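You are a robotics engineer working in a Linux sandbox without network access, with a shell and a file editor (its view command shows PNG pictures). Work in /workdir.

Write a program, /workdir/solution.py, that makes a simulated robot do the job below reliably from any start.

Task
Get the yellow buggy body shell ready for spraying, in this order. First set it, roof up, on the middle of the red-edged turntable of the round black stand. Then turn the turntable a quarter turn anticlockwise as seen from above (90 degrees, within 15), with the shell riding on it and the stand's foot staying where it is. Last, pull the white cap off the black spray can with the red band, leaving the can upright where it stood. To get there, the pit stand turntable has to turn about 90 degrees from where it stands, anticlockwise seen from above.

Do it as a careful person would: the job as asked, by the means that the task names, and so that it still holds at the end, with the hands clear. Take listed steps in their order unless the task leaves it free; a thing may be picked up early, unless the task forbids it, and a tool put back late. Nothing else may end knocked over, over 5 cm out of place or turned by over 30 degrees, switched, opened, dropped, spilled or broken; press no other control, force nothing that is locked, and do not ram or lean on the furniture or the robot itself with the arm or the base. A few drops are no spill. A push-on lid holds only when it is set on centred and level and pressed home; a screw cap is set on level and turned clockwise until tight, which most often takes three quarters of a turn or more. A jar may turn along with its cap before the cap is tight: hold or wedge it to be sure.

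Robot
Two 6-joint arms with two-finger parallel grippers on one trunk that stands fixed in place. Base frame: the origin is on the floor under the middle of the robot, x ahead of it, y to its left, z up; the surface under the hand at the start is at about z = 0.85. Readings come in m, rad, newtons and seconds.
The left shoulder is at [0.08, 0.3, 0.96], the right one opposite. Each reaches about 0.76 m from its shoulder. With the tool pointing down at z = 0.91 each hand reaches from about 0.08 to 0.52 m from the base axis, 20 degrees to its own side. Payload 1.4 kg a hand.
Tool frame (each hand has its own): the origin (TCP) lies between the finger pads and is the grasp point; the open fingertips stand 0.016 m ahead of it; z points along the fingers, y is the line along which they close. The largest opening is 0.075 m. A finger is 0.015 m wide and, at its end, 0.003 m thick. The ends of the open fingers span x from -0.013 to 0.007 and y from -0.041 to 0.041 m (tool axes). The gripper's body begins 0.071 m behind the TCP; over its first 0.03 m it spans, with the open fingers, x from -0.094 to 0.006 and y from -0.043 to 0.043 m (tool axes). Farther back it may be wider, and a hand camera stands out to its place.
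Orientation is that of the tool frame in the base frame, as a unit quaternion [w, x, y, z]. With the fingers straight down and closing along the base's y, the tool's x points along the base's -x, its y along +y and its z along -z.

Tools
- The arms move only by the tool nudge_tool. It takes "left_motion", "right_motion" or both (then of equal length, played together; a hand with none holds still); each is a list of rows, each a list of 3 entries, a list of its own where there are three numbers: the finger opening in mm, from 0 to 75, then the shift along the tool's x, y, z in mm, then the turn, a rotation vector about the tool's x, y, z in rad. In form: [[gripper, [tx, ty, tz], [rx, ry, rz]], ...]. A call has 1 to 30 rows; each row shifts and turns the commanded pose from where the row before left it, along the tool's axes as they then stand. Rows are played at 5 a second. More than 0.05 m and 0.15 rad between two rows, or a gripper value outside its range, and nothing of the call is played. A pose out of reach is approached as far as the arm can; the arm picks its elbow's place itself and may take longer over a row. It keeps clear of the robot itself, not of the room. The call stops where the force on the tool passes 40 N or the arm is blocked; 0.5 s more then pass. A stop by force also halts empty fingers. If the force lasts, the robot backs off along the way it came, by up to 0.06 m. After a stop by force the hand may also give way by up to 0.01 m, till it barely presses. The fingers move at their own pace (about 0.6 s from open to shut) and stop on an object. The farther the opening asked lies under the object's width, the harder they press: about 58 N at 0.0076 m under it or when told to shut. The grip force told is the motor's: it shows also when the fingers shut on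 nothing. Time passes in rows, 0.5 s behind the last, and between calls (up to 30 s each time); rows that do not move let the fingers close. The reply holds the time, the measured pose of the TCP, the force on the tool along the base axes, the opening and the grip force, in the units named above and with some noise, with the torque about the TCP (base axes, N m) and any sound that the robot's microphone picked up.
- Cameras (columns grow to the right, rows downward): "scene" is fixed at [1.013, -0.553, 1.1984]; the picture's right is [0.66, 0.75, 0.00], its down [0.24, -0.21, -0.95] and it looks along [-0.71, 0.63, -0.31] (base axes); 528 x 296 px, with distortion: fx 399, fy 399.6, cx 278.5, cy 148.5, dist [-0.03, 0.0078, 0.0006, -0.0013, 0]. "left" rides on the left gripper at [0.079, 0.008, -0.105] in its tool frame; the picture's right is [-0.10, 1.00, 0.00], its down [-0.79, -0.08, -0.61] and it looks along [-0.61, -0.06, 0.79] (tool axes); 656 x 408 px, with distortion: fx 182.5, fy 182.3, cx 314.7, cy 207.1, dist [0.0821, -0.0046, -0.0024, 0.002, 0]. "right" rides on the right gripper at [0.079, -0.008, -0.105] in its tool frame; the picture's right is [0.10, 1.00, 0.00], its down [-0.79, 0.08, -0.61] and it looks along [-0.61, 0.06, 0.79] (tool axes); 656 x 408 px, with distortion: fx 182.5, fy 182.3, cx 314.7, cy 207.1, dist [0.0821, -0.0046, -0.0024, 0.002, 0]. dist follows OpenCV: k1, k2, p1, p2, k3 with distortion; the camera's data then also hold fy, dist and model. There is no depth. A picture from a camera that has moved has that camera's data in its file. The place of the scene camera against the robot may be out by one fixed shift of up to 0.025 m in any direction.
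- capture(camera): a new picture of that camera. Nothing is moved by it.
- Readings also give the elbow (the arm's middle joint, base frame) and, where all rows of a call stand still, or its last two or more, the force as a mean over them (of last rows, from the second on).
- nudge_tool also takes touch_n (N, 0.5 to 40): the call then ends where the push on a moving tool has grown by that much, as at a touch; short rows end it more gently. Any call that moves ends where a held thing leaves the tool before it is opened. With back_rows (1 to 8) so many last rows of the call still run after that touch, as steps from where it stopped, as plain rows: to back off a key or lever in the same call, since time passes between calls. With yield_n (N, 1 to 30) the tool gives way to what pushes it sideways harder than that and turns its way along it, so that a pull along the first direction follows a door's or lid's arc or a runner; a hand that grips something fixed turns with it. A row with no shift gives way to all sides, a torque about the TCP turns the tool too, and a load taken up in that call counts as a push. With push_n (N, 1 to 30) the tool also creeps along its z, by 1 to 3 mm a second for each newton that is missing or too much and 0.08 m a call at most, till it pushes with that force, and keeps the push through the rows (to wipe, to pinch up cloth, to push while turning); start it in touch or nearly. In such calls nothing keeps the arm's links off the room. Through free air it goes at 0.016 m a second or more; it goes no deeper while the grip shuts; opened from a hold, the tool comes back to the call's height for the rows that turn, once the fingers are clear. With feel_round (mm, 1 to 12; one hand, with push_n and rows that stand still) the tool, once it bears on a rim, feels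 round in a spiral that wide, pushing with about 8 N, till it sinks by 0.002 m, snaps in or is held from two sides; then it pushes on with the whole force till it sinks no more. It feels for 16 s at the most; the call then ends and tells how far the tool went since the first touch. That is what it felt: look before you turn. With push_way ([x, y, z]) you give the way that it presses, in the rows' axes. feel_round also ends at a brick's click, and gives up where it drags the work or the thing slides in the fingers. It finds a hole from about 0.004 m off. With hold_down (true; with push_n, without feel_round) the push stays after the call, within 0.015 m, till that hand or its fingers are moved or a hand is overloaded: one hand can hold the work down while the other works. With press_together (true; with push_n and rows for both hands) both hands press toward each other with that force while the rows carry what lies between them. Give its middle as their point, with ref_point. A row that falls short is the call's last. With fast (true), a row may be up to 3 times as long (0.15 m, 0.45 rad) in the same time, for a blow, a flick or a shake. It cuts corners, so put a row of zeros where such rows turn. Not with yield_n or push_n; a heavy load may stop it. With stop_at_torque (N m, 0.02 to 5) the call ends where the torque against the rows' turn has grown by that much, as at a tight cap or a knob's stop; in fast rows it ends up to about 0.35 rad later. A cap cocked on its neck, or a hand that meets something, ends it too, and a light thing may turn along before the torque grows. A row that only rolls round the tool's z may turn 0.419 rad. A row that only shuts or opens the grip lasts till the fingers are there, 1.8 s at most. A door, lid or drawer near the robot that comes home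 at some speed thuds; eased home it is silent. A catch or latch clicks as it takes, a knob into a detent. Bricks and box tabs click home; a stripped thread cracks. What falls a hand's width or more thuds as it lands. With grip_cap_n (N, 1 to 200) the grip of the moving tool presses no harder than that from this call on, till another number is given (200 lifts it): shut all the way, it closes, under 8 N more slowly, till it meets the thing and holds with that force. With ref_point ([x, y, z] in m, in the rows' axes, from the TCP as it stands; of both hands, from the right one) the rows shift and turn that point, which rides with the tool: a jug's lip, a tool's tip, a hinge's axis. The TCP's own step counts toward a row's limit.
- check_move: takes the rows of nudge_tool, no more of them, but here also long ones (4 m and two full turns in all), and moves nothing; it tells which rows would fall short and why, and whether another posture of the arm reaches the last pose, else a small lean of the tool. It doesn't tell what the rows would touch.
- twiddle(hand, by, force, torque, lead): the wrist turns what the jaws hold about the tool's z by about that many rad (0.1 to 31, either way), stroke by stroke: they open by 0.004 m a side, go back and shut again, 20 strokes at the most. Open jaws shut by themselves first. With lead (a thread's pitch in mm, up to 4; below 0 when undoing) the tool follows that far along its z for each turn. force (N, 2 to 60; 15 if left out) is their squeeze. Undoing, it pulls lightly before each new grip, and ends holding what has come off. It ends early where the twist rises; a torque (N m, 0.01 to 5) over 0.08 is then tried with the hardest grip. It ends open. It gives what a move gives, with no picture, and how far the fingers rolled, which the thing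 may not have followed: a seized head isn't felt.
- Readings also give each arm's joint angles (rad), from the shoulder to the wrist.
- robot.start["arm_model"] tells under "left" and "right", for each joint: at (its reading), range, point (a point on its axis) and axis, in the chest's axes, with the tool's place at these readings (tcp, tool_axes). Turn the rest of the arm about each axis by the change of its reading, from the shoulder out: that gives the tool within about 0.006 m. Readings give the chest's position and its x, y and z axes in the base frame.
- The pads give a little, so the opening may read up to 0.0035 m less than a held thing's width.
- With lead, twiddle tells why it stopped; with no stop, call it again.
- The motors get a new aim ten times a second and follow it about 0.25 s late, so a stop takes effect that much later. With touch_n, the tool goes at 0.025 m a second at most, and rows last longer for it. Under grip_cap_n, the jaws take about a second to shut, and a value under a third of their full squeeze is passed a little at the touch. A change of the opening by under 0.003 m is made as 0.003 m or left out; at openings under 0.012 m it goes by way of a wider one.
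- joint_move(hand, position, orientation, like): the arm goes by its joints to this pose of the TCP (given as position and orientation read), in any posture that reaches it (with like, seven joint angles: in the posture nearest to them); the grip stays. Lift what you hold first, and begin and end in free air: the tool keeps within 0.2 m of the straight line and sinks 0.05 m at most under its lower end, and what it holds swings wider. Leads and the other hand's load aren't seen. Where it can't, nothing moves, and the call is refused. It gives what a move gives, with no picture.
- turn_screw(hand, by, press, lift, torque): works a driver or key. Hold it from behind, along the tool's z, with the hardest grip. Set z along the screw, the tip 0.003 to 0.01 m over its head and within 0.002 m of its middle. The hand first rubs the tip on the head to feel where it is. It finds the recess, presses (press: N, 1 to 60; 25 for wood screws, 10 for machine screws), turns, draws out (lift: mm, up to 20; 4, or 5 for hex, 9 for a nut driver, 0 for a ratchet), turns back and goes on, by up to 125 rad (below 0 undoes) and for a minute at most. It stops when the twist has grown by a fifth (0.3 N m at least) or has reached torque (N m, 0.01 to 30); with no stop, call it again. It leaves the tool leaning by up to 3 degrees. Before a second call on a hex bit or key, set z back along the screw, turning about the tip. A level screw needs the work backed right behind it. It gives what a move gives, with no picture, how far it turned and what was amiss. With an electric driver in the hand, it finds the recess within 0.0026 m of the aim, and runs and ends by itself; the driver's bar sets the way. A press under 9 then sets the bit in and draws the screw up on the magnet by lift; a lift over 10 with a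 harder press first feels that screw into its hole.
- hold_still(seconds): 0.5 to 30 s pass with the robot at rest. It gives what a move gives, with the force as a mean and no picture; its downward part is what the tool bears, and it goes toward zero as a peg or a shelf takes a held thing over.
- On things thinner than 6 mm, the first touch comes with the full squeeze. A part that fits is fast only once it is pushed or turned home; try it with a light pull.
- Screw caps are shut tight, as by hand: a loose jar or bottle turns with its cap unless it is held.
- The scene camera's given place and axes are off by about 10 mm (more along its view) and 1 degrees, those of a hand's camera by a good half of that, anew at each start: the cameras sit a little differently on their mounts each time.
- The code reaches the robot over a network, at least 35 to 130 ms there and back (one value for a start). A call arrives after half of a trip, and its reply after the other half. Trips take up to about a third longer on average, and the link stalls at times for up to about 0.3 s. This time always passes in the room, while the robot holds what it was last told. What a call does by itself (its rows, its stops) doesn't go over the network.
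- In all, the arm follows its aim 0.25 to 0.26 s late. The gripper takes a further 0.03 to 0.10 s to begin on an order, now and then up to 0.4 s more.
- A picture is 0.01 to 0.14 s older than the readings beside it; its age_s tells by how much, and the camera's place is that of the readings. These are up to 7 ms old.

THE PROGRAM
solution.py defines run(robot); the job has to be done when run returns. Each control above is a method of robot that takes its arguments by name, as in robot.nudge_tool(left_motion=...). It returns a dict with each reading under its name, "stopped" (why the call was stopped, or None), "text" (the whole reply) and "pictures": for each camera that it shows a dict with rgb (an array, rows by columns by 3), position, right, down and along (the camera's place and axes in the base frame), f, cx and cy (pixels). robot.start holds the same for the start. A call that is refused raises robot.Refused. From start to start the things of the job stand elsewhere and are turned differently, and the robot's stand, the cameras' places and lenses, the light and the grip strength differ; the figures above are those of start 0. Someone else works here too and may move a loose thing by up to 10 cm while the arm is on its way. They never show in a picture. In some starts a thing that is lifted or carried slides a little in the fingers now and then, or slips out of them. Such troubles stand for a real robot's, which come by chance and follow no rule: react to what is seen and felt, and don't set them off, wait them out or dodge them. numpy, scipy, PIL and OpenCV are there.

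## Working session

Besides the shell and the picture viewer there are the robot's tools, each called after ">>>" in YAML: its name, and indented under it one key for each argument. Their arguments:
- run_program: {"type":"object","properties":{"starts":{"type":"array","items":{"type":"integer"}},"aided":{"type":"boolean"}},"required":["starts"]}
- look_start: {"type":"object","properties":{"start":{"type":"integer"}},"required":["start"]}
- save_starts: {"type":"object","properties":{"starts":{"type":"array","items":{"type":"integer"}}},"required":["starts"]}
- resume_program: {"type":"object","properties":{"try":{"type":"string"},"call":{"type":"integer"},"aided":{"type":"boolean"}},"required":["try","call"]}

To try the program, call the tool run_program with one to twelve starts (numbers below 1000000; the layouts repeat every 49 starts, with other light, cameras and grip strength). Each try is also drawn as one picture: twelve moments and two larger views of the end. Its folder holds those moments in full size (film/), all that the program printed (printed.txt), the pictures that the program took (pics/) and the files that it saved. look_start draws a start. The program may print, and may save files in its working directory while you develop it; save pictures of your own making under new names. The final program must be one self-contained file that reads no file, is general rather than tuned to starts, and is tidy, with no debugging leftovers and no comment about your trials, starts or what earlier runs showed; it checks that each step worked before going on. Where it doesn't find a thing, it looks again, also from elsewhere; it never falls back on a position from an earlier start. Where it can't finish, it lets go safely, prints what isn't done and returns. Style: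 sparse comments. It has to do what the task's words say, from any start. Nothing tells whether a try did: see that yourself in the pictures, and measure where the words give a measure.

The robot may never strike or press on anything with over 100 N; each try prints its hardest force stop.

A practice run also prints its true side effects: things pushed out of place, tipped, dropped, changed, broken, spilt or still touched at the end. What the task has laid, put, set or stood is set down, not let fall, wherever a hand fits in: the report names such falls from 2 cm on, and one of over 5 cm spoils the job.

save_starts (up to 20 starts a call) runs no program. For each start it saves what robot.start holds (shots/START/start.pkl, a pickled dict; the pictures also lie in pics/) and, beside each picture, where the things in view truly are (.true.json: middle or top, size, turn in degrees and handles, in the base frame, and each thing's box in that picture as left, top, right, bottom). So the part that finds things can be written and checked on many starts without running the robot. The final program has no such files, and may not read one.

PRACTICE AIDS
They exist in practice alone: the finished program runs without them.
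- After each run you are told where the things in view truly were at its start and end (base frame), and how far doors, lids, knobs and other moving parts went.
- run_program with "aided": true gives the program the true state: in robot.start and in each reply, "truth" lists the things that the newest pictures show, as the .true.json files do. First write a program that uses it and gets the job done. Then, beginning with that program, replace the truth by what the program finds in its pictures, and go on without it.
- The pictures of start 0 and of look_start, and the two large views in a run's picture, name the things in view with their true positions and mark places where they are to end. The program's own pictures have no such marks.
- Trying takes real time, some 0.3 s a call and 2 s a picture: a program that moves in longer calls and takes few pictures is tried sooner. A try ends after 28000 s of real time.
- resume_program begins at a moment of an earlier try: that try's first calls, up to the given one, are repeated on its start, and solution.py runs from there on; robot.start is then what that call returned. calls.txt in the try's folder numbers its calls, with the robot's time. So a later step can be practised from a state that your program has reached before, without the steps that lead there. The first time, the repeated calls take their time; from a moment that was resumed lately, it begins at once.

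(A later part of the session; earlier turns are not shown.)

```bash
cd /workdir; cat dev/things.py
```

```text
def colours(rgb):
    """How yellow and how red each pixel is, with the picture's colour cast taken out."""
    im = cv2.GaussianBlur(rgb.astype(np.float32), (0, 0), 0.5)
    light = im.mean(2)
    plain = (light > 40) & (light < 220) & (np.ptp(im, axis=2) < 0.3 * light)
    if plain.sum() > 2000:
        im = im / np.median(im[plain] / light[plain, None], axis=0).astype(np.float32)
    r, g, b = im[..., 0], im[..., 1], im[..., 2]
    hue = (g - b) / np.maximum(r - b, 1)
    strength = (r - b) / (r + 15)
    yellow = np.clip(strength / 0.6, 0, 1) * np.clip((hue - 0.3) / 0.15, 0, 1) * np.clip((1.3 - hue) / 0.2, 0, 1)
    red = np.clip((r - np.maximum(g, b)) / (r + 15) / 0.5, 0, 1) * np.clip((0.42 - hue) / 0.15, 0, 1)
    return yellow.astype(np.float32), red.astype(np.float32)


class Sight:
    """A picture with the camera's best known pose, its colour maps and what the hand hides."""

    def __init__(self, view, pose, hidden=None, levelled=False):
        self.view, self.pose, self.levelled = view, pose, levelled
        self.yellow, self.red = colours(view.rgb)
        self.gray, self.bright = np.log(view.rgb.astype(np.float32).mean(2) + 12), np.log(view.rgb.astype(np.float32) + 20)
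        self.hidden = np.zeros(view.size[::-1], np.uint8) if hidden is None else hidden
        pale = cv2.GaussianBlur(view.rgb.astype(np.float32), (0, 0), 0.5).min(2)
        self.white = np.clip(pale / max(np.percentile(pale[self.hidden == 0], 80), 1) - 0.6, 0, 1).astype(np.float32)

    @cached_property
    def bare(self):
        """Map of the cells where the mat's check shows."""
        shown = sample(self.hidden, self.project(CELLS)) == 0
        bare = weave(self.view, self.pose, CELLS, shown, 0.006)[1] > 0.8
        return cv2.morphologyEx(bare.astype(np.uint8), cv2.MORPH_OPEN, np.ones((7, 7)))

    def project(self, P):
        return self.view.project(P, self.pose)

    def cover(self, parts, T):
        self.hidden = self.hidden | cv2.dilate(paint(self.view, parts, inv(T) @ self.pose), np.ones((5, 5)))

    def shows(self, px, margin=3):
        return self.view.inside(px, margin) & (sample(self.hidden, px) == 0)

    def normals(self, P, outward):
        px = self.project(P)
        n = self.project(P + 0.001 * outward) - px
        return px, n / (np.linalg.norm(n, axis=-1, keepdims=True) + 1e-9)


# Shell, in mm: place along it (nose first), half width and height of the hull, the same of the spine and cabin.
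SHELL = np.array([
    [103.5, 98, 80, 60, 45, 32, 15, 0, -20, -40, -55, -68, -76],
    [9.9, 13.9, 17.4, 23.5, 30.5, 39.5, 47.4, 49.1, 49.1, 48.4, 43.8, 35.2, 30.2],
    [3.3, 6.1, 8.2, 9.3, 11.5, 14.1, 19.1, 22.5, 21.3, 18.4, 17.0, 16.0, 16.1],
    [4.8, 7.6, 11.5, 13.7, 16.3, 19.6, 22.3, 22.1, 22.2, 22.5, 21.5, 18.4, 16.4],
    [6.4, 8.4, 11.8, 14.5, 17.2, 22.5, 32.2, 41.6, 45.1, 39.9, 32.5, 26.8, 25.5]]).T / 1000
SIDE_WINDOW = np.array([[-32, 16.1, 41.5], [5.5, 14.5, 37.6], [9.4, 22.6, 26.8], [-28.2, 24.9, 26.9]]) / 1000
WINDSCREEN = np.array([[5.1, 11.2, 38.2], [5.1, -11.2, 38.2], [24.9, -15.6, 26.3], [24.9, 15.6, 26.3]]) / 1000
ROUNDEL = np.array([[10.9 * np.cos(a) - 17.2, 10.9 * np.sin(a), 42.9 - 0.7 * np.cos(a)] for a in np.arange(8) * np.pi / 4]) / 1000
WING_BLADE = np.array([[x, y, z + d] for x, z in ((-76.5, 27.8), (-102.6, 36.5)) for y in (-43.2, 43.2) for d in (-0.6, 0.6)]) / 1000
WING_END = np.array([[x, y, z] for x, span in ((-79.5, (25.2, 34.1)), (-103.5, (27.6, 43))) for y in (42, 43.2) for z in span]) / 1000
WING = [WING_BLADE, WING_END, WING_END * [1, -1, 1]]
WING_RIMS = np.vstack([np.linspace(P[i], P[i + k], 24) for P in WING for k in (1, 2, 4) for i in range(8) if not i & k])


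def shell_skin():
    rows = np.arange(len(SHELL))
    fine = np.column_stack([np.interp(np.arange(4 * rows[-1] + 1) / 4, rows, c) for c in SHELL.T])
    a = np.linspace(0, np.pi, 25)
    return np.array([np.stack([fine[:, :1] + 0 * a, fine[:, 1 + 2 * k, None] * np.sign(np.cos(a)) * abs(np.cos(a)) ** e,
                               fine[:, 2 + 2 * k, None] * abs(np.sin(a)) ** e], -1) for k, e in enumerate((0.574, 0.523))])


def shell_marks():
    """Points on the rims of windows and roundel, each with the rim's direction, its mark's middle and the way that it faces."""
    rims = []
    for mark in (SIDE_WINDOW, SIDE_WINDOW * [1, -1, 1], WINDSCREEN, ROUNDEL):
        facing = unit(np.cross(mark[2] - mark[0], mark[3] - mark[1]))
        places = [0.5] if mark is ROUNDEL else [0.25, 0.5, 0.75]
        for a, b in zip(mark, np.roll(mark, -1, 0)):
            rims += [[a + (b - a) * u, b - a, mark.mean(0), facing * np.sign(facing[2])] for u in places]
    return np.array(rims).transpose(1, 0, 2)


SKIN, MARKS = shell_skin(), shell_marks()
SHELL_RIM, OPEN_TAIL = SKIN[0, :, ::24].reshape(-1, 3), SKIN[:, -1].reshape(-1, 3)
HULL, COARSE_HULL = ([SKIN[k, i:i + stride + 1:4, ::thin].reshape(-1, 3) for k in (0, 1) for i in range(0, SKIN.shape[1] - 1, stride)]
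                     for stride, thin in ((4, 1), (12, 3)))


def shell_overlap(sight, S, seen):
    """Share of agreement between the yellow patch and the shell's outline at pose S."""
    C = inv(S) @ sight.pose
    body = paint(sight.view, COARSE_HULL, C)[::2, ::2] > 0
    shown = paint(sight.view, WING + [OPEN_TAIL] * int(C[0, 3] < -0.09), C)[::2, ::2] + sight.hidden[::2, ::2] == 0
    return (seen & body & shown).sum() / max((seen & (shown | ~body) | body & shown).sum(), 1)


def yellow_patches(sight):
    """Yellow patches, largest first, with the stripes and windows in them filled: each without and with its glare."""
    shown = sight.hidden == 0
    r, g, b = sight.view.rgb.astype(np.float32).transpose(2, 0, 1)
    strong = ((sight.yellow > 0.75) & shown & (g - b > 0.45 * (r - b))).astype(np.uint8)
    strong = cv2.morphologyEx(strong, cv2.MORPH_OPEN, np.ones((2, 2)))
    for bridge, least, spread in ((7, 0.55, 1), (7, 0.25, 6), (25, 0.35, 1)):
        _, labels, stats, _ = cv2.connectedComponentsWithStats(cv2.dilate(strong, np.ones((bridge, bridge))))
        for k in 1 + np.argsort(-stats[1:, cv2.CC_STAT_AREA])[:4]:
            size = max(3, int(0.16 * np.sqrt(stats[k, cv2.CC_STAT_AREA]))) | 1
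            disc = cv2.getStructuringElement(cv2.MORPH_ELLIPSE, (size, size))
            patch = (cv2.dilate((labels == k).astype(np.uint8), disc, iterations=spread) > 0) & (sight.yellow > least) & shown
            patch = binary_fill_holes(cv2.morphologyEx(patch.astype(np.uint8), cv2.MORPH_CLOSE, disc))
            if patch.sum() > 120:
                yield patch & shown


def silhouette(view, parts, P, C):
    """Those of the points P that lie on the outline of the parts, their pixels and outward normals, and the parts' mask."""
    mask = paint(view, parts, C, zoom=2)
    rims = cv2.findContours(mask, cv2.RETR_EXTERNAL, cv2.CHAIN_APPROX_NONE)[0]
    rim = np.concatenate([c[::8, 0] for c in rims] + [np.zeros((1, 2), int)])
    soft = cv2.GaussianBlur(mask.astype(np.float32), (0, 0), 3)
    n = -np.column_stack([g[rim[:, 1], rim[:, 0]] for g in np.gradient(soft)[::-1]])
    n /= np.linalg.norm(n, axis=1, keepdims=True) + 1e-9
    px = view.project(P, C)
    k = cKDTree(px).query((rim + 0.5) / 2 - 0.5, 5)[1]
    k = k[np.arange(len(k)), (px[k] * n[:, None]).sum(-1).argmax(1)]
    return P[k], px[k], n, cv2.dilate(mask[::2, ::2], np.ones((5, 5)))


def shell_edges(sight, S, span):
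    """Points of the shell's hull, marks and wing at pose S, and where the picture has their edges."""
    view, C = sight.view, inv(S) @ sight.pose
    *hull, hull_mask = silhouette(view, HULL, SKIN.reshape(-1, 3), C)
    *wing, wing_mask = silhouette(view, WING, WING_RIMS, C)
    W, along, middle, facing = MARKS
    px, look = view.project(W, C), C[:3, 3] - W
    n = (view.project(W + 0.01 * along, C) - px)[:, ::-1] * [1, -1]
    n *= np.sign(((view.project(middle, C) - px) * n).sum(1))[:, None] / (np.linalg.norm(n, axis=1, keepdims=True) + 1e-9)
    kinds = [(*hull, sight.yellow, 0.8, (hull[0][:, 0] > -0.07) & (sample(wing_mask, hull[1]) == 0)),
             (W, px, n, sight.yellow, 0.8, ((look * facing).sum(1) > 0.4 * np.linalg.norm(look, axis=1)) & (sample(wing_mask, px) == 0)),
             (*wing, sight.white, 0, (sample(hull_mask, wing[1]) == 0) | (C[0, 3] < -0.07))]
    found = []
    for P, px, n, image, bleed, use in kinds:
        use = use & sight.shows(px, 5)
        if use.any():
            d, height = find_edges(image, px[use], n[use], span, 1.0)
            found.append((P[use], px[use] + n[use] * (d[:, None] - bleed), n[use], np.clip(height / 0.5, 0, 1) ** 2))
    return [np.concatenate(a) for a in zip(*found)]


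def fit_shell(sight, S, spans=(8, 5, 4, 3), sigma=(0.01, 0.01, 0.0015, 0.008, 0.008, 0.1)):
    """Refines a pose of the shell; also gives the share of its edges that the picture bears out."""
    x = np.zeros(6)
    for span in spans:
        edges = shell_edges(sight, nudge(S, x), span)
        if not edges:
            return S, 0.0
        P, goal, n, w = edges
        x, r = fit_step(lambda x: sight.project(apply(nudge(S, x), P)), x, goal, n, w / 2, sigma, 0.4 * span)
    return nudge(S, x), ((abs(r) < 2) & (w > 0.2)).sum() / max(len(r), 30)


def track_shell(sight, S, **options):
    """The same where the pose at hand may be many pixels out."""
    return max((fit_shell(sight, S @ frame(p=[d, 0, 0]), (14, 9, 6, 4, 3), **options) for d in (-0.006, 0, 0.006)), key=lambda t: t[1])


def end_offset(sight, S, side):
    """How much farther toward this side the picture has the shell's end than the pose S has it."""
    rim = apply(S, SHELL_RIM)
    to = rim - sight.pose[:3, 3]
    P = rim[(to @ side / np.linalg.norm(to, axis=1)).argmax()] + np.outer([0.0015, 0.003, 0.0045], UP)
    px, n = sight.normals(P, side)
    d, height = find_edges(sight.yellow, px, n, 14, 1.0)
    return (height.mean() > 0.15) * np.median(d) * 0.001 / np.linalg.norm(sight.project(P + 0.001 * side) - px, axis=1).mean()


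def climb(score, x, steps, halvings):
    x, steps = np.array(x, float), np.array(steps, float)
    best = score(x)
    for _ in range(halvings):
        for _ in range(8):
            start = best
            for move in np.vstack([np.diag(steps), -np.diag(steps)]):
                s = score(x + move)
                if s > best:
                    best, x = s, x + move
            if best == start:
                break
        steps /= 2
    return best, x


def lying(x, z):
    return frame(rotz(x[2]), [x[0], x[1], z])


def find_shell(sight, z):
    """Score and pose of the shell lying roof up at height z (x toward its nose, origin under its middle); the pose may be None."""
    best = (1.2, None)
    for patch in yellow_patches(sight):
        c = np.median(sight.view.on_plane(np.argwhere(patch)[::5, ::-1], z + 0.018, sight.pose), axis=0)
        if best[0] > 1.6 or not (0.15 < c[0] < 0.9 and abs(c[1]) < 0.7):
            continue
        score = lambda x: shell_overlap(sight, lying(x, z), patch[::2, ::2])
        starts = [[c[0], c[1], a] for a in np.arange(12) * np.pi / 6]
        for _, x in sorted((climb(score, x, [0.012, 0.012, 0.26], 1) for x in starts), key=lambda t: -t[0])[:4]:
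            overlap, x = climb(score, x, [0.006, 0.006, 0.1], 3)
            if overlap > 0.55:
                S, share = fit_shell(sight, lying(x, z))
                if sight.shows(sight.project(apply(S, SHELL_RIM))).mean() > 0.6:
                    best = max(best, (overlap + share, S), key=lambda t: t[0])
    return best


LOOSE_FIT = (0.01, 0.01, 0.004, 0.08, 0.08, 0.1)


def leaning(x):
    """Pose of the shell with this place, yaw, pitch and roll, its lowest point on the mat."""
    R = rotz(x[2]) @ rot([0, x[3], 0]) @ rot([x[4], 0, 0])
    return frame(R, [x[0], x[1], TABLE - (np.vstack([SHELL_RIM, *WING]) @ R[2]).min()])


def find_leaning_shell(sight, P):
    """Score and pose of the shell where it leans on the stand P; the pose may be None."""
    best, sight = (1.2, None), copy(sight)
    plate = paint(sight.view, [np.vstack([rectangle(PLATE, z, [1])[0] for z in (PLATE_Z[0], PAD_Z)])], inv(P) @ sight.pose)
    sight.hidden = sight.hidden | plate & (sight.yellow < 0.4)
    middle = lambda patch: np.median(sight.view.on_plane(np.argwhere(patch)[::5, ::-1], TABLE + 0.05, sight.pose), axis=0)
    for patch in [patch for patch in yellow_patches(sight) if across(frame(p=middle(patch)), P) < 0.15][:2]:
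        score = lambda x: shell_overlap(sight, leaning(x), patch[::2, ::2])
        starts = [[*middle(patch)[:2], a, *lean] for a in np.arange(8) * np.pi / 4 for lean in ((0.4, 0), (-0.4, 0), (0, 0.55), (0, -0.55))]
        for _, x in sorted((climb(score, x, [0.014, 0.014, 0.3, 0.15, 0.2], 1) for x in starts), key=lambda t: -t[0])[:6]:
            overlap, x = climb(score, x, [0.007, 0.007, 0.15, 0.08, 0.12], 3)
            S = leaning(x)
            for _ in range(2):
                S, share = fit_shell(sight, S, sigma=LOOSE_FIT)
            propped = from_stand(apply(inv(P) @ S, SHELL_RIM)).min() < 0.012 and abs(apply(S, SHELL_RIM)[:, 2].min() - TABLE) < 0.015
            if propped and 0.6 < S[2, 2] < 0.997:
                best = max(best, (overlap + share, S), key=lambda t: t[0])
    return best


PLATE, PLATE_Z = np.array([0.055, 0.0385]), (0.0442, 0.0482)
PAD, PAD_Z = np.array([0.052, 0.035]), 0.052
FOOT_RADIUS, FOOT_Z = 0.062, 0.007
SIDES = np.array([[1, 0], [0, 1], [-1, 0], [0, -1]])


def rectangle(half, z, places=np.linspace(-0.9, 0.9, 9)):
    """Points round a level rectangle, their outward directions and the directions of its sides."""
    u = np.asarray(places)[None, :, None]
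    run = SIDES[:, ::-1] * [-1, 1]
    lift = lambda a: np.column_stack([a.reshape(-1, 2), np.zeros(4 * u.size)])
    return lift((SIDES[:, None] + u * run[:, None]) * half) + UP * z, lift(SIDES[:, None] + 0 * u), lift(run[:, None] + 0 * u)


def circle(radius, z, count=48):
    a = np.arange(count) * 2 * np.pi / count
    out = np.column_stack([np.cos(a), np.sin(a), 0 * a])
    return out * radius + UP * z, out, np.cross(UP, out)


def edge_set(sight, T, shape, toward=None):
    """Pixels of a model edge and its normals in the picture, signed by a direction of the model."""
    P, out, run = shape
    px, t = sight.normals(apply(T, P), run @ T[:3, :3].T)
    n = t[:, ::-1] * [1, -1]
    way = sight.normals(apply(T, P), (out if toward is None else toward + 0 * out) @ T[:3, :3].T)[1]
    return px, n * np.sign((n * way).sum(1))[:, None]


def facing(sight, T, shape):
    look = apply(inv(T), sight.pose[:3, 3]) - shape[0]
    return (look * shape[1]).sum(1) / np.linalg.norm(look[:, :2], axis=1)


def fit_edges(sight, T, features, sigma, spans):
    """Fits a model given as features(T, span) -> [(shape, toward, search, which points)]; tells which points hold."""
    x = np.zeros(6)
    for span in spans:
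        found = []
        for k, (shape, toward, search, use) in enumerate(features(nudge(T, x), span)):
            px, n = edge_set(sight, nudge(T, x), shape, toward)
            use = use & sight.shows(px)
            if use.any():
                d, clear = search(px[use], n[use], span)
                found.append((shape[0][use], px[use] + n[use] * d[:, None], n[use], np.clip(clear, 0, 1) ** 2, np.full(use.sum(), k)))
        if not found:
            return T, np.zeros(0, bool), np.zeros(0, int)
        P, goal, n, w, kind = (np.concatenate(a) for a in zip(*found))
        x, r = fit_step(lambda x: sight.project(apply(nudge(T, x), P)), x, goal, n, w / 2, sigma, 0.4 * span)
    return nudge(T, x), (abs(r) < 1.5) & (w > 0.15), kind


def fit_stand(sight, T, spans=(5, 4, 3, 3), turn=1e-4):
    """Refines the stand's place; counts the points borne out, and due, on its red edge and on its foot."""
    low, high, pad = rectangle(PLATE, PLATE_Z[0]), rectangle(PAD, PLATE_Z[1]), rectangle(PAD, PAD_Z)
    foot, crown = circle(FOOT_RADIUS, 0), circle(FOOT_RADIUS, FOOT_Z)
    red, dark = partial(find_edges, sight.red / 0.4), partial(find_edges, -sight.gray / 0.8)

    def features(T, span):
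        near = facing(sight, T, low) > 0.15
        plate = paint(sight.view, [np.vstack([rectangle(PLATE + 0.006, z)[0] for z in (PLATE_Z[0], PAD_Z)])], inv(T) @ sight.pose)
        free = lambda shape: sample(plate, sight.project(apply(T, shape[0]))) == 0
        return [(low, None, red, near), (high, UP, red, near), (foot, None, dark, (facing(sight, T, foot) > 0.1) & free(foot)),
                (crown, UP, dark, (facing(sight, T, crown) > 0.3) & free(crown)), (pad, None, dark, facing(sight, T, pad) < -0.15)]

    T, good, kind = fit_edges(sight, T, features, (0.01, 0.01, 0.001, 0.005, 0.005, turn), spans)
    return T, np.array([[good[m].sum(), m.sum()] for m in (kind < 2, kind == 2)])


def fit_plate(sight, T, turns=(-0.15, 0, 0.15)):
    """Refines the turn of the turntable by laying its red rim over the picture; also gives the match and the pixels it rests on."""
    around = sight.project(apply(T, np.vstack([circle(0.075, z, 24)[0] for z in (0.035, 0.06)])))
    (x0, y0), (x1, y1) = (np.clip(a, 0, sight.view.size).astype(int) for a in (around.min(0), around.max(0) + 1))
    shown = sight.hidden[y0:y1, x0:x1] == 0
    if shown.sum() < 50:
        return T, 0.0, 0.0
    r, g, b = sight.view.rgb[y0:y1, x0:x1].astype(np.float32).transpose(2, 0, 1)
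    seen = np.maximum(np.minimum(r - g - np.median(r - g), r - b - np.median(r - b)), 0) * shown
    seen = np.minimum(seen, np.percentile(seen, 99))
    boxes = [np.vstack([rectangle(half, z, [1])[0] for z in span]) for half, span in ((PLATE, PLATE_Z), (PAD, (PLATE_Z[1], PAD_Z)))]

    def rim(x):
        mask = np.zeros(4 * np.array(seen.shape), np.uint8)
        for box, value in zip(boxes, (255, 0)):
            px = sight.project(apply(shifted(T, x[:3]) @ frame(rotz(x[3])), box))
            cv2.fillConvexPoly(mask, cv2.convexHull(((px - [x0, y0] + 0.375) * 64).astype(np.int32)), value, shift=4)
        return cv2.GaussianBlur(cv2.resize(mask, seen.shape[::-1], interpolation=cv2.INTER_AREA) / np.float32(255), (0, 0), 0.7) * shown

    def score(x):
        drawn = rim(x)
        return (drawn * seen).sum() / np.sqrt((drawn ** 2).sum() * (seen ** 2).sum() + 1e-6) - ((x[:3] / [0.017, 0.017, 0.009]) ** 2).sum()

    match, x = max((climb(score, [0, 0, 0, a], [0.002, 0.002, 0.001, 0.08], 3) for a in turns), key=lambda t: t[0])
    return T @ frame(rotz(x[3])), match, rim(x).sum()


def plan_view(sight, image, z, x, y):
    X, Y = np.meshgrid(x, y, indexing="ij")
    return sample(image * (sight.hidden == 0), sight.project(np.dstack([X, Y, np.full_like(X, z)])))


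def peaks(score, count, gap):
    score = score.copy()
    for _ in range(count):
        i, j = np.unravel_index(score.argmax(), score.shape)
        yield i, j
        score[max(0, i - gap):i + gap, max(0, j - gap):j + gap] = -np.inf


def stand_score(sight, T, counts):
    def redness(shape, use=True):
        px = sight.project(apply(T, shape[0]))
        return sample(sight.red, px[sight.shows(px) & use]).sum() / max(np.sum(sight.shows(px) & use), 1)

    beyond = rectangle(PLATE, np.mean(PLATE_Z), [-1.3, -1.18, 1.18, 1.3])
    stray = redness(beyond, facing(sight, T, beyond) > 0.15) + sum(redness(rectangle(PAD * k, PAD_Z)) for k in (0.3, 0.55, 0.8))
    return (counts[:, 0] / np.maximum(counts[:, 1], [24, 14])).sum() - 1.5 * stray


def find_stand(sight):
    """Pose of the stand (x along its bare turntable, origin under its middle), or None."""
    res = 0.002
    x, y = np.arange(0.2, 0.9, res), np.arange(-0.45, 0.45, res)
    red = plan_view(sight, sight.red, TABLE + np.mean(PLATE_Z), x, y)
    X, Y = np.meshgrid(*[np.arange(-40, 41) * res] * 2, indexing="ij")
    angles = np.arange(24) * np.pi / 24
    maps = []
    for a in angles:
        out = np.maximum(abs(X * np.cos(a) + Y * np.sin(a)) - PLATE[0], abs(Y * np.cos(a) - X * np.sin(a)) - PLATE[1])
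        ring, beside = abs(out) < 0.003, (abs(out) > 0.009) & (out < 0.018)
        maps.append(cv2.filter2D(red, -1, (ring / ring.sum() - 1.5 * beside / beside.sum()).astype(np.float32), borderType=cv2.BORDER_CONSTANT))
    maps = np.array(maps)
    fits = []
    for i, j in peaks(maps.max(0), 10, 6):
        T = lying([x[i], y[j], angles[maps[:, i, j].argmax()]], TABLE)
        corner = np.sign(apply(inv(T), sight.pose[:3, 3])[:2])
        for guess in (T, T @ lying([*corner * (PLATE - PLATE[::-1]), np.pi / 2], 0)):
            fits.append(fit_stand(sight, guess, turn=0.1))
    best = (1.05, None)
    for T, _ in sorted(fits, key=lambda fit: -stand_score(sight, *fit))[:3]:
        T, match, _ = fit_plate(sight, T, np.add.outer([0, np.pi / 2], [-0.2, 0, 0.2]).ravel())
        T, counts = fit_stand(sight, T)
        if counts[1, 0] >= 8:
            best = max(best, (match + stand_score(sight, T, counts) / 2, T), key=lambda t: t[0])
    return best[1]


CAN_RADIUS, BODY_RADIUS = 0.033, 0.0323
SKIRT_Z, BAND_Z, CAP_Z = 0.0168, (0.1335, 0.1442), (0.147, 0.199)


def can_side(sight, T, sign, low, high, count=8):
    """Points on one side of the can's outline between two heights."""
    eye, radius = apply(inv(T), sight.pose[:3, 3])[:2], CAN_RADIUS if low > CAP_Z[0] else BODY_RADIUS
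    out = rotz(sign * np.arccos(min(radius / np.linalg.norm(eye), 0.99))) @ unit([*eye, 0])
    return out * radius + np.outer(np.linspace(low, high, count), UP), np.tile(out, (count, 1)), np.tile(UP, (count, 1))


def fit_can(sight, T, lean, spans, capped):
    """Refines the can's pose; also counts the points borne out on band, skirt and foot, and on each side from band to cap."""
    band, skirt, foot = (circle(BODY_RADIUS, z) for z in (BAND_Z[1], SKIRT_Z, 0.0042))
    red, dark, printed = (partial(find_edges, image) for image in (sight.red / 0.4, -sight.gray / 1.2, sight.bright[..., 0] / 0.6))
    line = partial(find_line, sight.bright / 0.5)
    beside = lambda px, n, span: red(px, n, min(span, 6))
    stretches = [(0.012, 0.045), (0.05, 0.085), (0.09, 0.125), (0.153, 0.19)][:3 + capped]
    middle, eye = frame(p=BAND_Z[0] * UP), apply(inv(T), sight.pose[:3, 3])
    fine = max(1.5, 0.5 / np.linalg.norm(eye[:2]) - 0.5)

    def features(M, span):
        T = M @ inv(middle)
        front = facing(sight, T, band)
        found = [(band, UP, red, front > 0.25), (skirt, -UP, printed, front > 0.4), (foot, None, dark, (front > 0.4) & (eye[2] > 0.06))]
        found += [(can_side(sight, T, s, BAND_Z[0] + 0.001, BAND_Z[1] - 0.002), None, beside, True) for s in (1, -1)]
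        if span <= fine:  # a wider search would catch the edges of the label
            found += [(can_side(sight, T, s, *z), None, line, True) for z in stretches for s in (1, -1)]
        return [((shape[0] - middle[:3, 3], *shape[1:]), *rest) for shape, *rest in found]

    M, good, kind = fit_edges(sight, T @ middle, features, (0.01, 0.01, 0.2 * lean + 0.001, lean, lean, 1e-4), (*spans, fine, 1.5))
    counts = np.bincount(kind[good], minlength=13)
    return M @ inv(middle), counts[:3], counts[3:].reshape(5, 2)


def can_face(sight, T, image, z):
    """What the picture shows of the near side of the can at this height."""
    ring = circle(CAN_RADIUS, z)
    return sample(image, sight.project(apply(T, ring[0][facing(sight, T, ring) > 0.5])))


def best_can(sight, C, depths, offsets, *options):
    """The best of the fits that begin this much beyond and beside the pose C."""
    axes, fits = rotz(np.arctan2(*(C - sight.pose)[1::-1, 3])), []
    for step in product(depths, offsets, [0]):
        T, rings, sides = fit = fit_can(sight, shifted(C, axes @ step), *options)
        # A fit that lies too far off has the band on its cap or the stripe at its foot.
        stray_red = sum(can_face(sight, T, sight.red, z).mean() for z in (0.002, CAP_Z[0] + 0.005))
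        fits.append((rings @ [3, 5, 4] + sides.sum() + sides.sum(0).min() - 100 * stray_red - 15 * (step[0] != 0), fit))
    return max(fits, key=lambda t: t[0])[1]


def track_can(sight, C, capped=True):
    """Pose of the can from close by, where glare may hide one side of it; or None."""
    T, rings, sides = best_can(sight, C, (0, -0.012), (0, -0.006, 0.006, -0.012, 0.012), 0.02, (14, 9, 6, 4, 3, 3), capped)
    return T if rings.sum() >= 6 and sides.sum(0).min() + rings[1] >= 5 and rings.sum() + sides.sum() >= 30 else None


def white_cap(sight, T):
    colour = np.median(can_face(sight, T, sight.view.rgb, np.mean(CAP_Z)), axis=0)
    return colour.min() > max(50, 0.65 * colour.max())


def find_can(sight, capped=True):
    """Pose of the upright can (origin under its middle), or None."""
    x, y = np.arange(0.2, 0.85, 0.003), np.arange(-0.45, 0.5, 0.003)
    C = np.dstack([*np.meshgrid(x, y, indexing="ij"), np.full((len(x), len(y)), TABLE)])
    to = (sight.pose[:3, 3] - C) * [1, 1, 0]
    far = np.linalg.norm(to, axis=-1, keepdims=True)
    to /= far + 1e-9
    side = np.cross(UP, to)
    red = sight.red * (sight.hidden == 0)
    at = lambda a, r, z: sample(red, sight.project(C + r * (np.cos(a) * to + np.sin(a) * side) + UP * z))
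    score = sum(at(a, CAN_RADIUS, BAND_Z[1] - 0.003) + at(a, CAN_RADIUS, BAND_Z[0] + 0.003)
                - at(a, CAN_RADIUS, BAND_Z[1] + 0.006) - at(a, CAN_RADIUS, 0.1) for a in np.linspace(-1.1, 1.1, 5)) / 10
    score -= sum(at(s * 1.45, CAN_RADIUS + 0.005, np.mean(BAND_Z)) for s in (1, -1)) / 4
    score[far[..., 0] < 0.06] = 0
    for i, j in peaks(score, 6, 4):
        if score[i, j] > 0.3:
            T, rings, sides = best_can(sight, frame(p=C[i, j]), far[i, j] * np.arange(-6, 2) / 25, [0], 0.005, (6, 4, 3), capped)
            flanked = min(np.maximum(sides[0], sides[4]).min(), sides[0].max()) >= 3 or sides[1:4].sum() >= 40
            whole = sight.shows(sight.project(apply(T, circle(CAN_RADIUS + 0.002, BAND_Z[0])[0]))).all()
            behind = sight.view.on_plane(sight.project(apply(T, np.outer(np.linspace(0, 0.14, 15), UP))), TABLE, sight.pose)
            solid = sample(sight.bare, on_map(behind)).sum() < 2
            outlined = rings[0] >= 8 and rings[2] + sides.sum() >= 22 and flanked
            if outlined and whole and solid and (not capped or white_cap(sight, T)):
                return T
    return None
```

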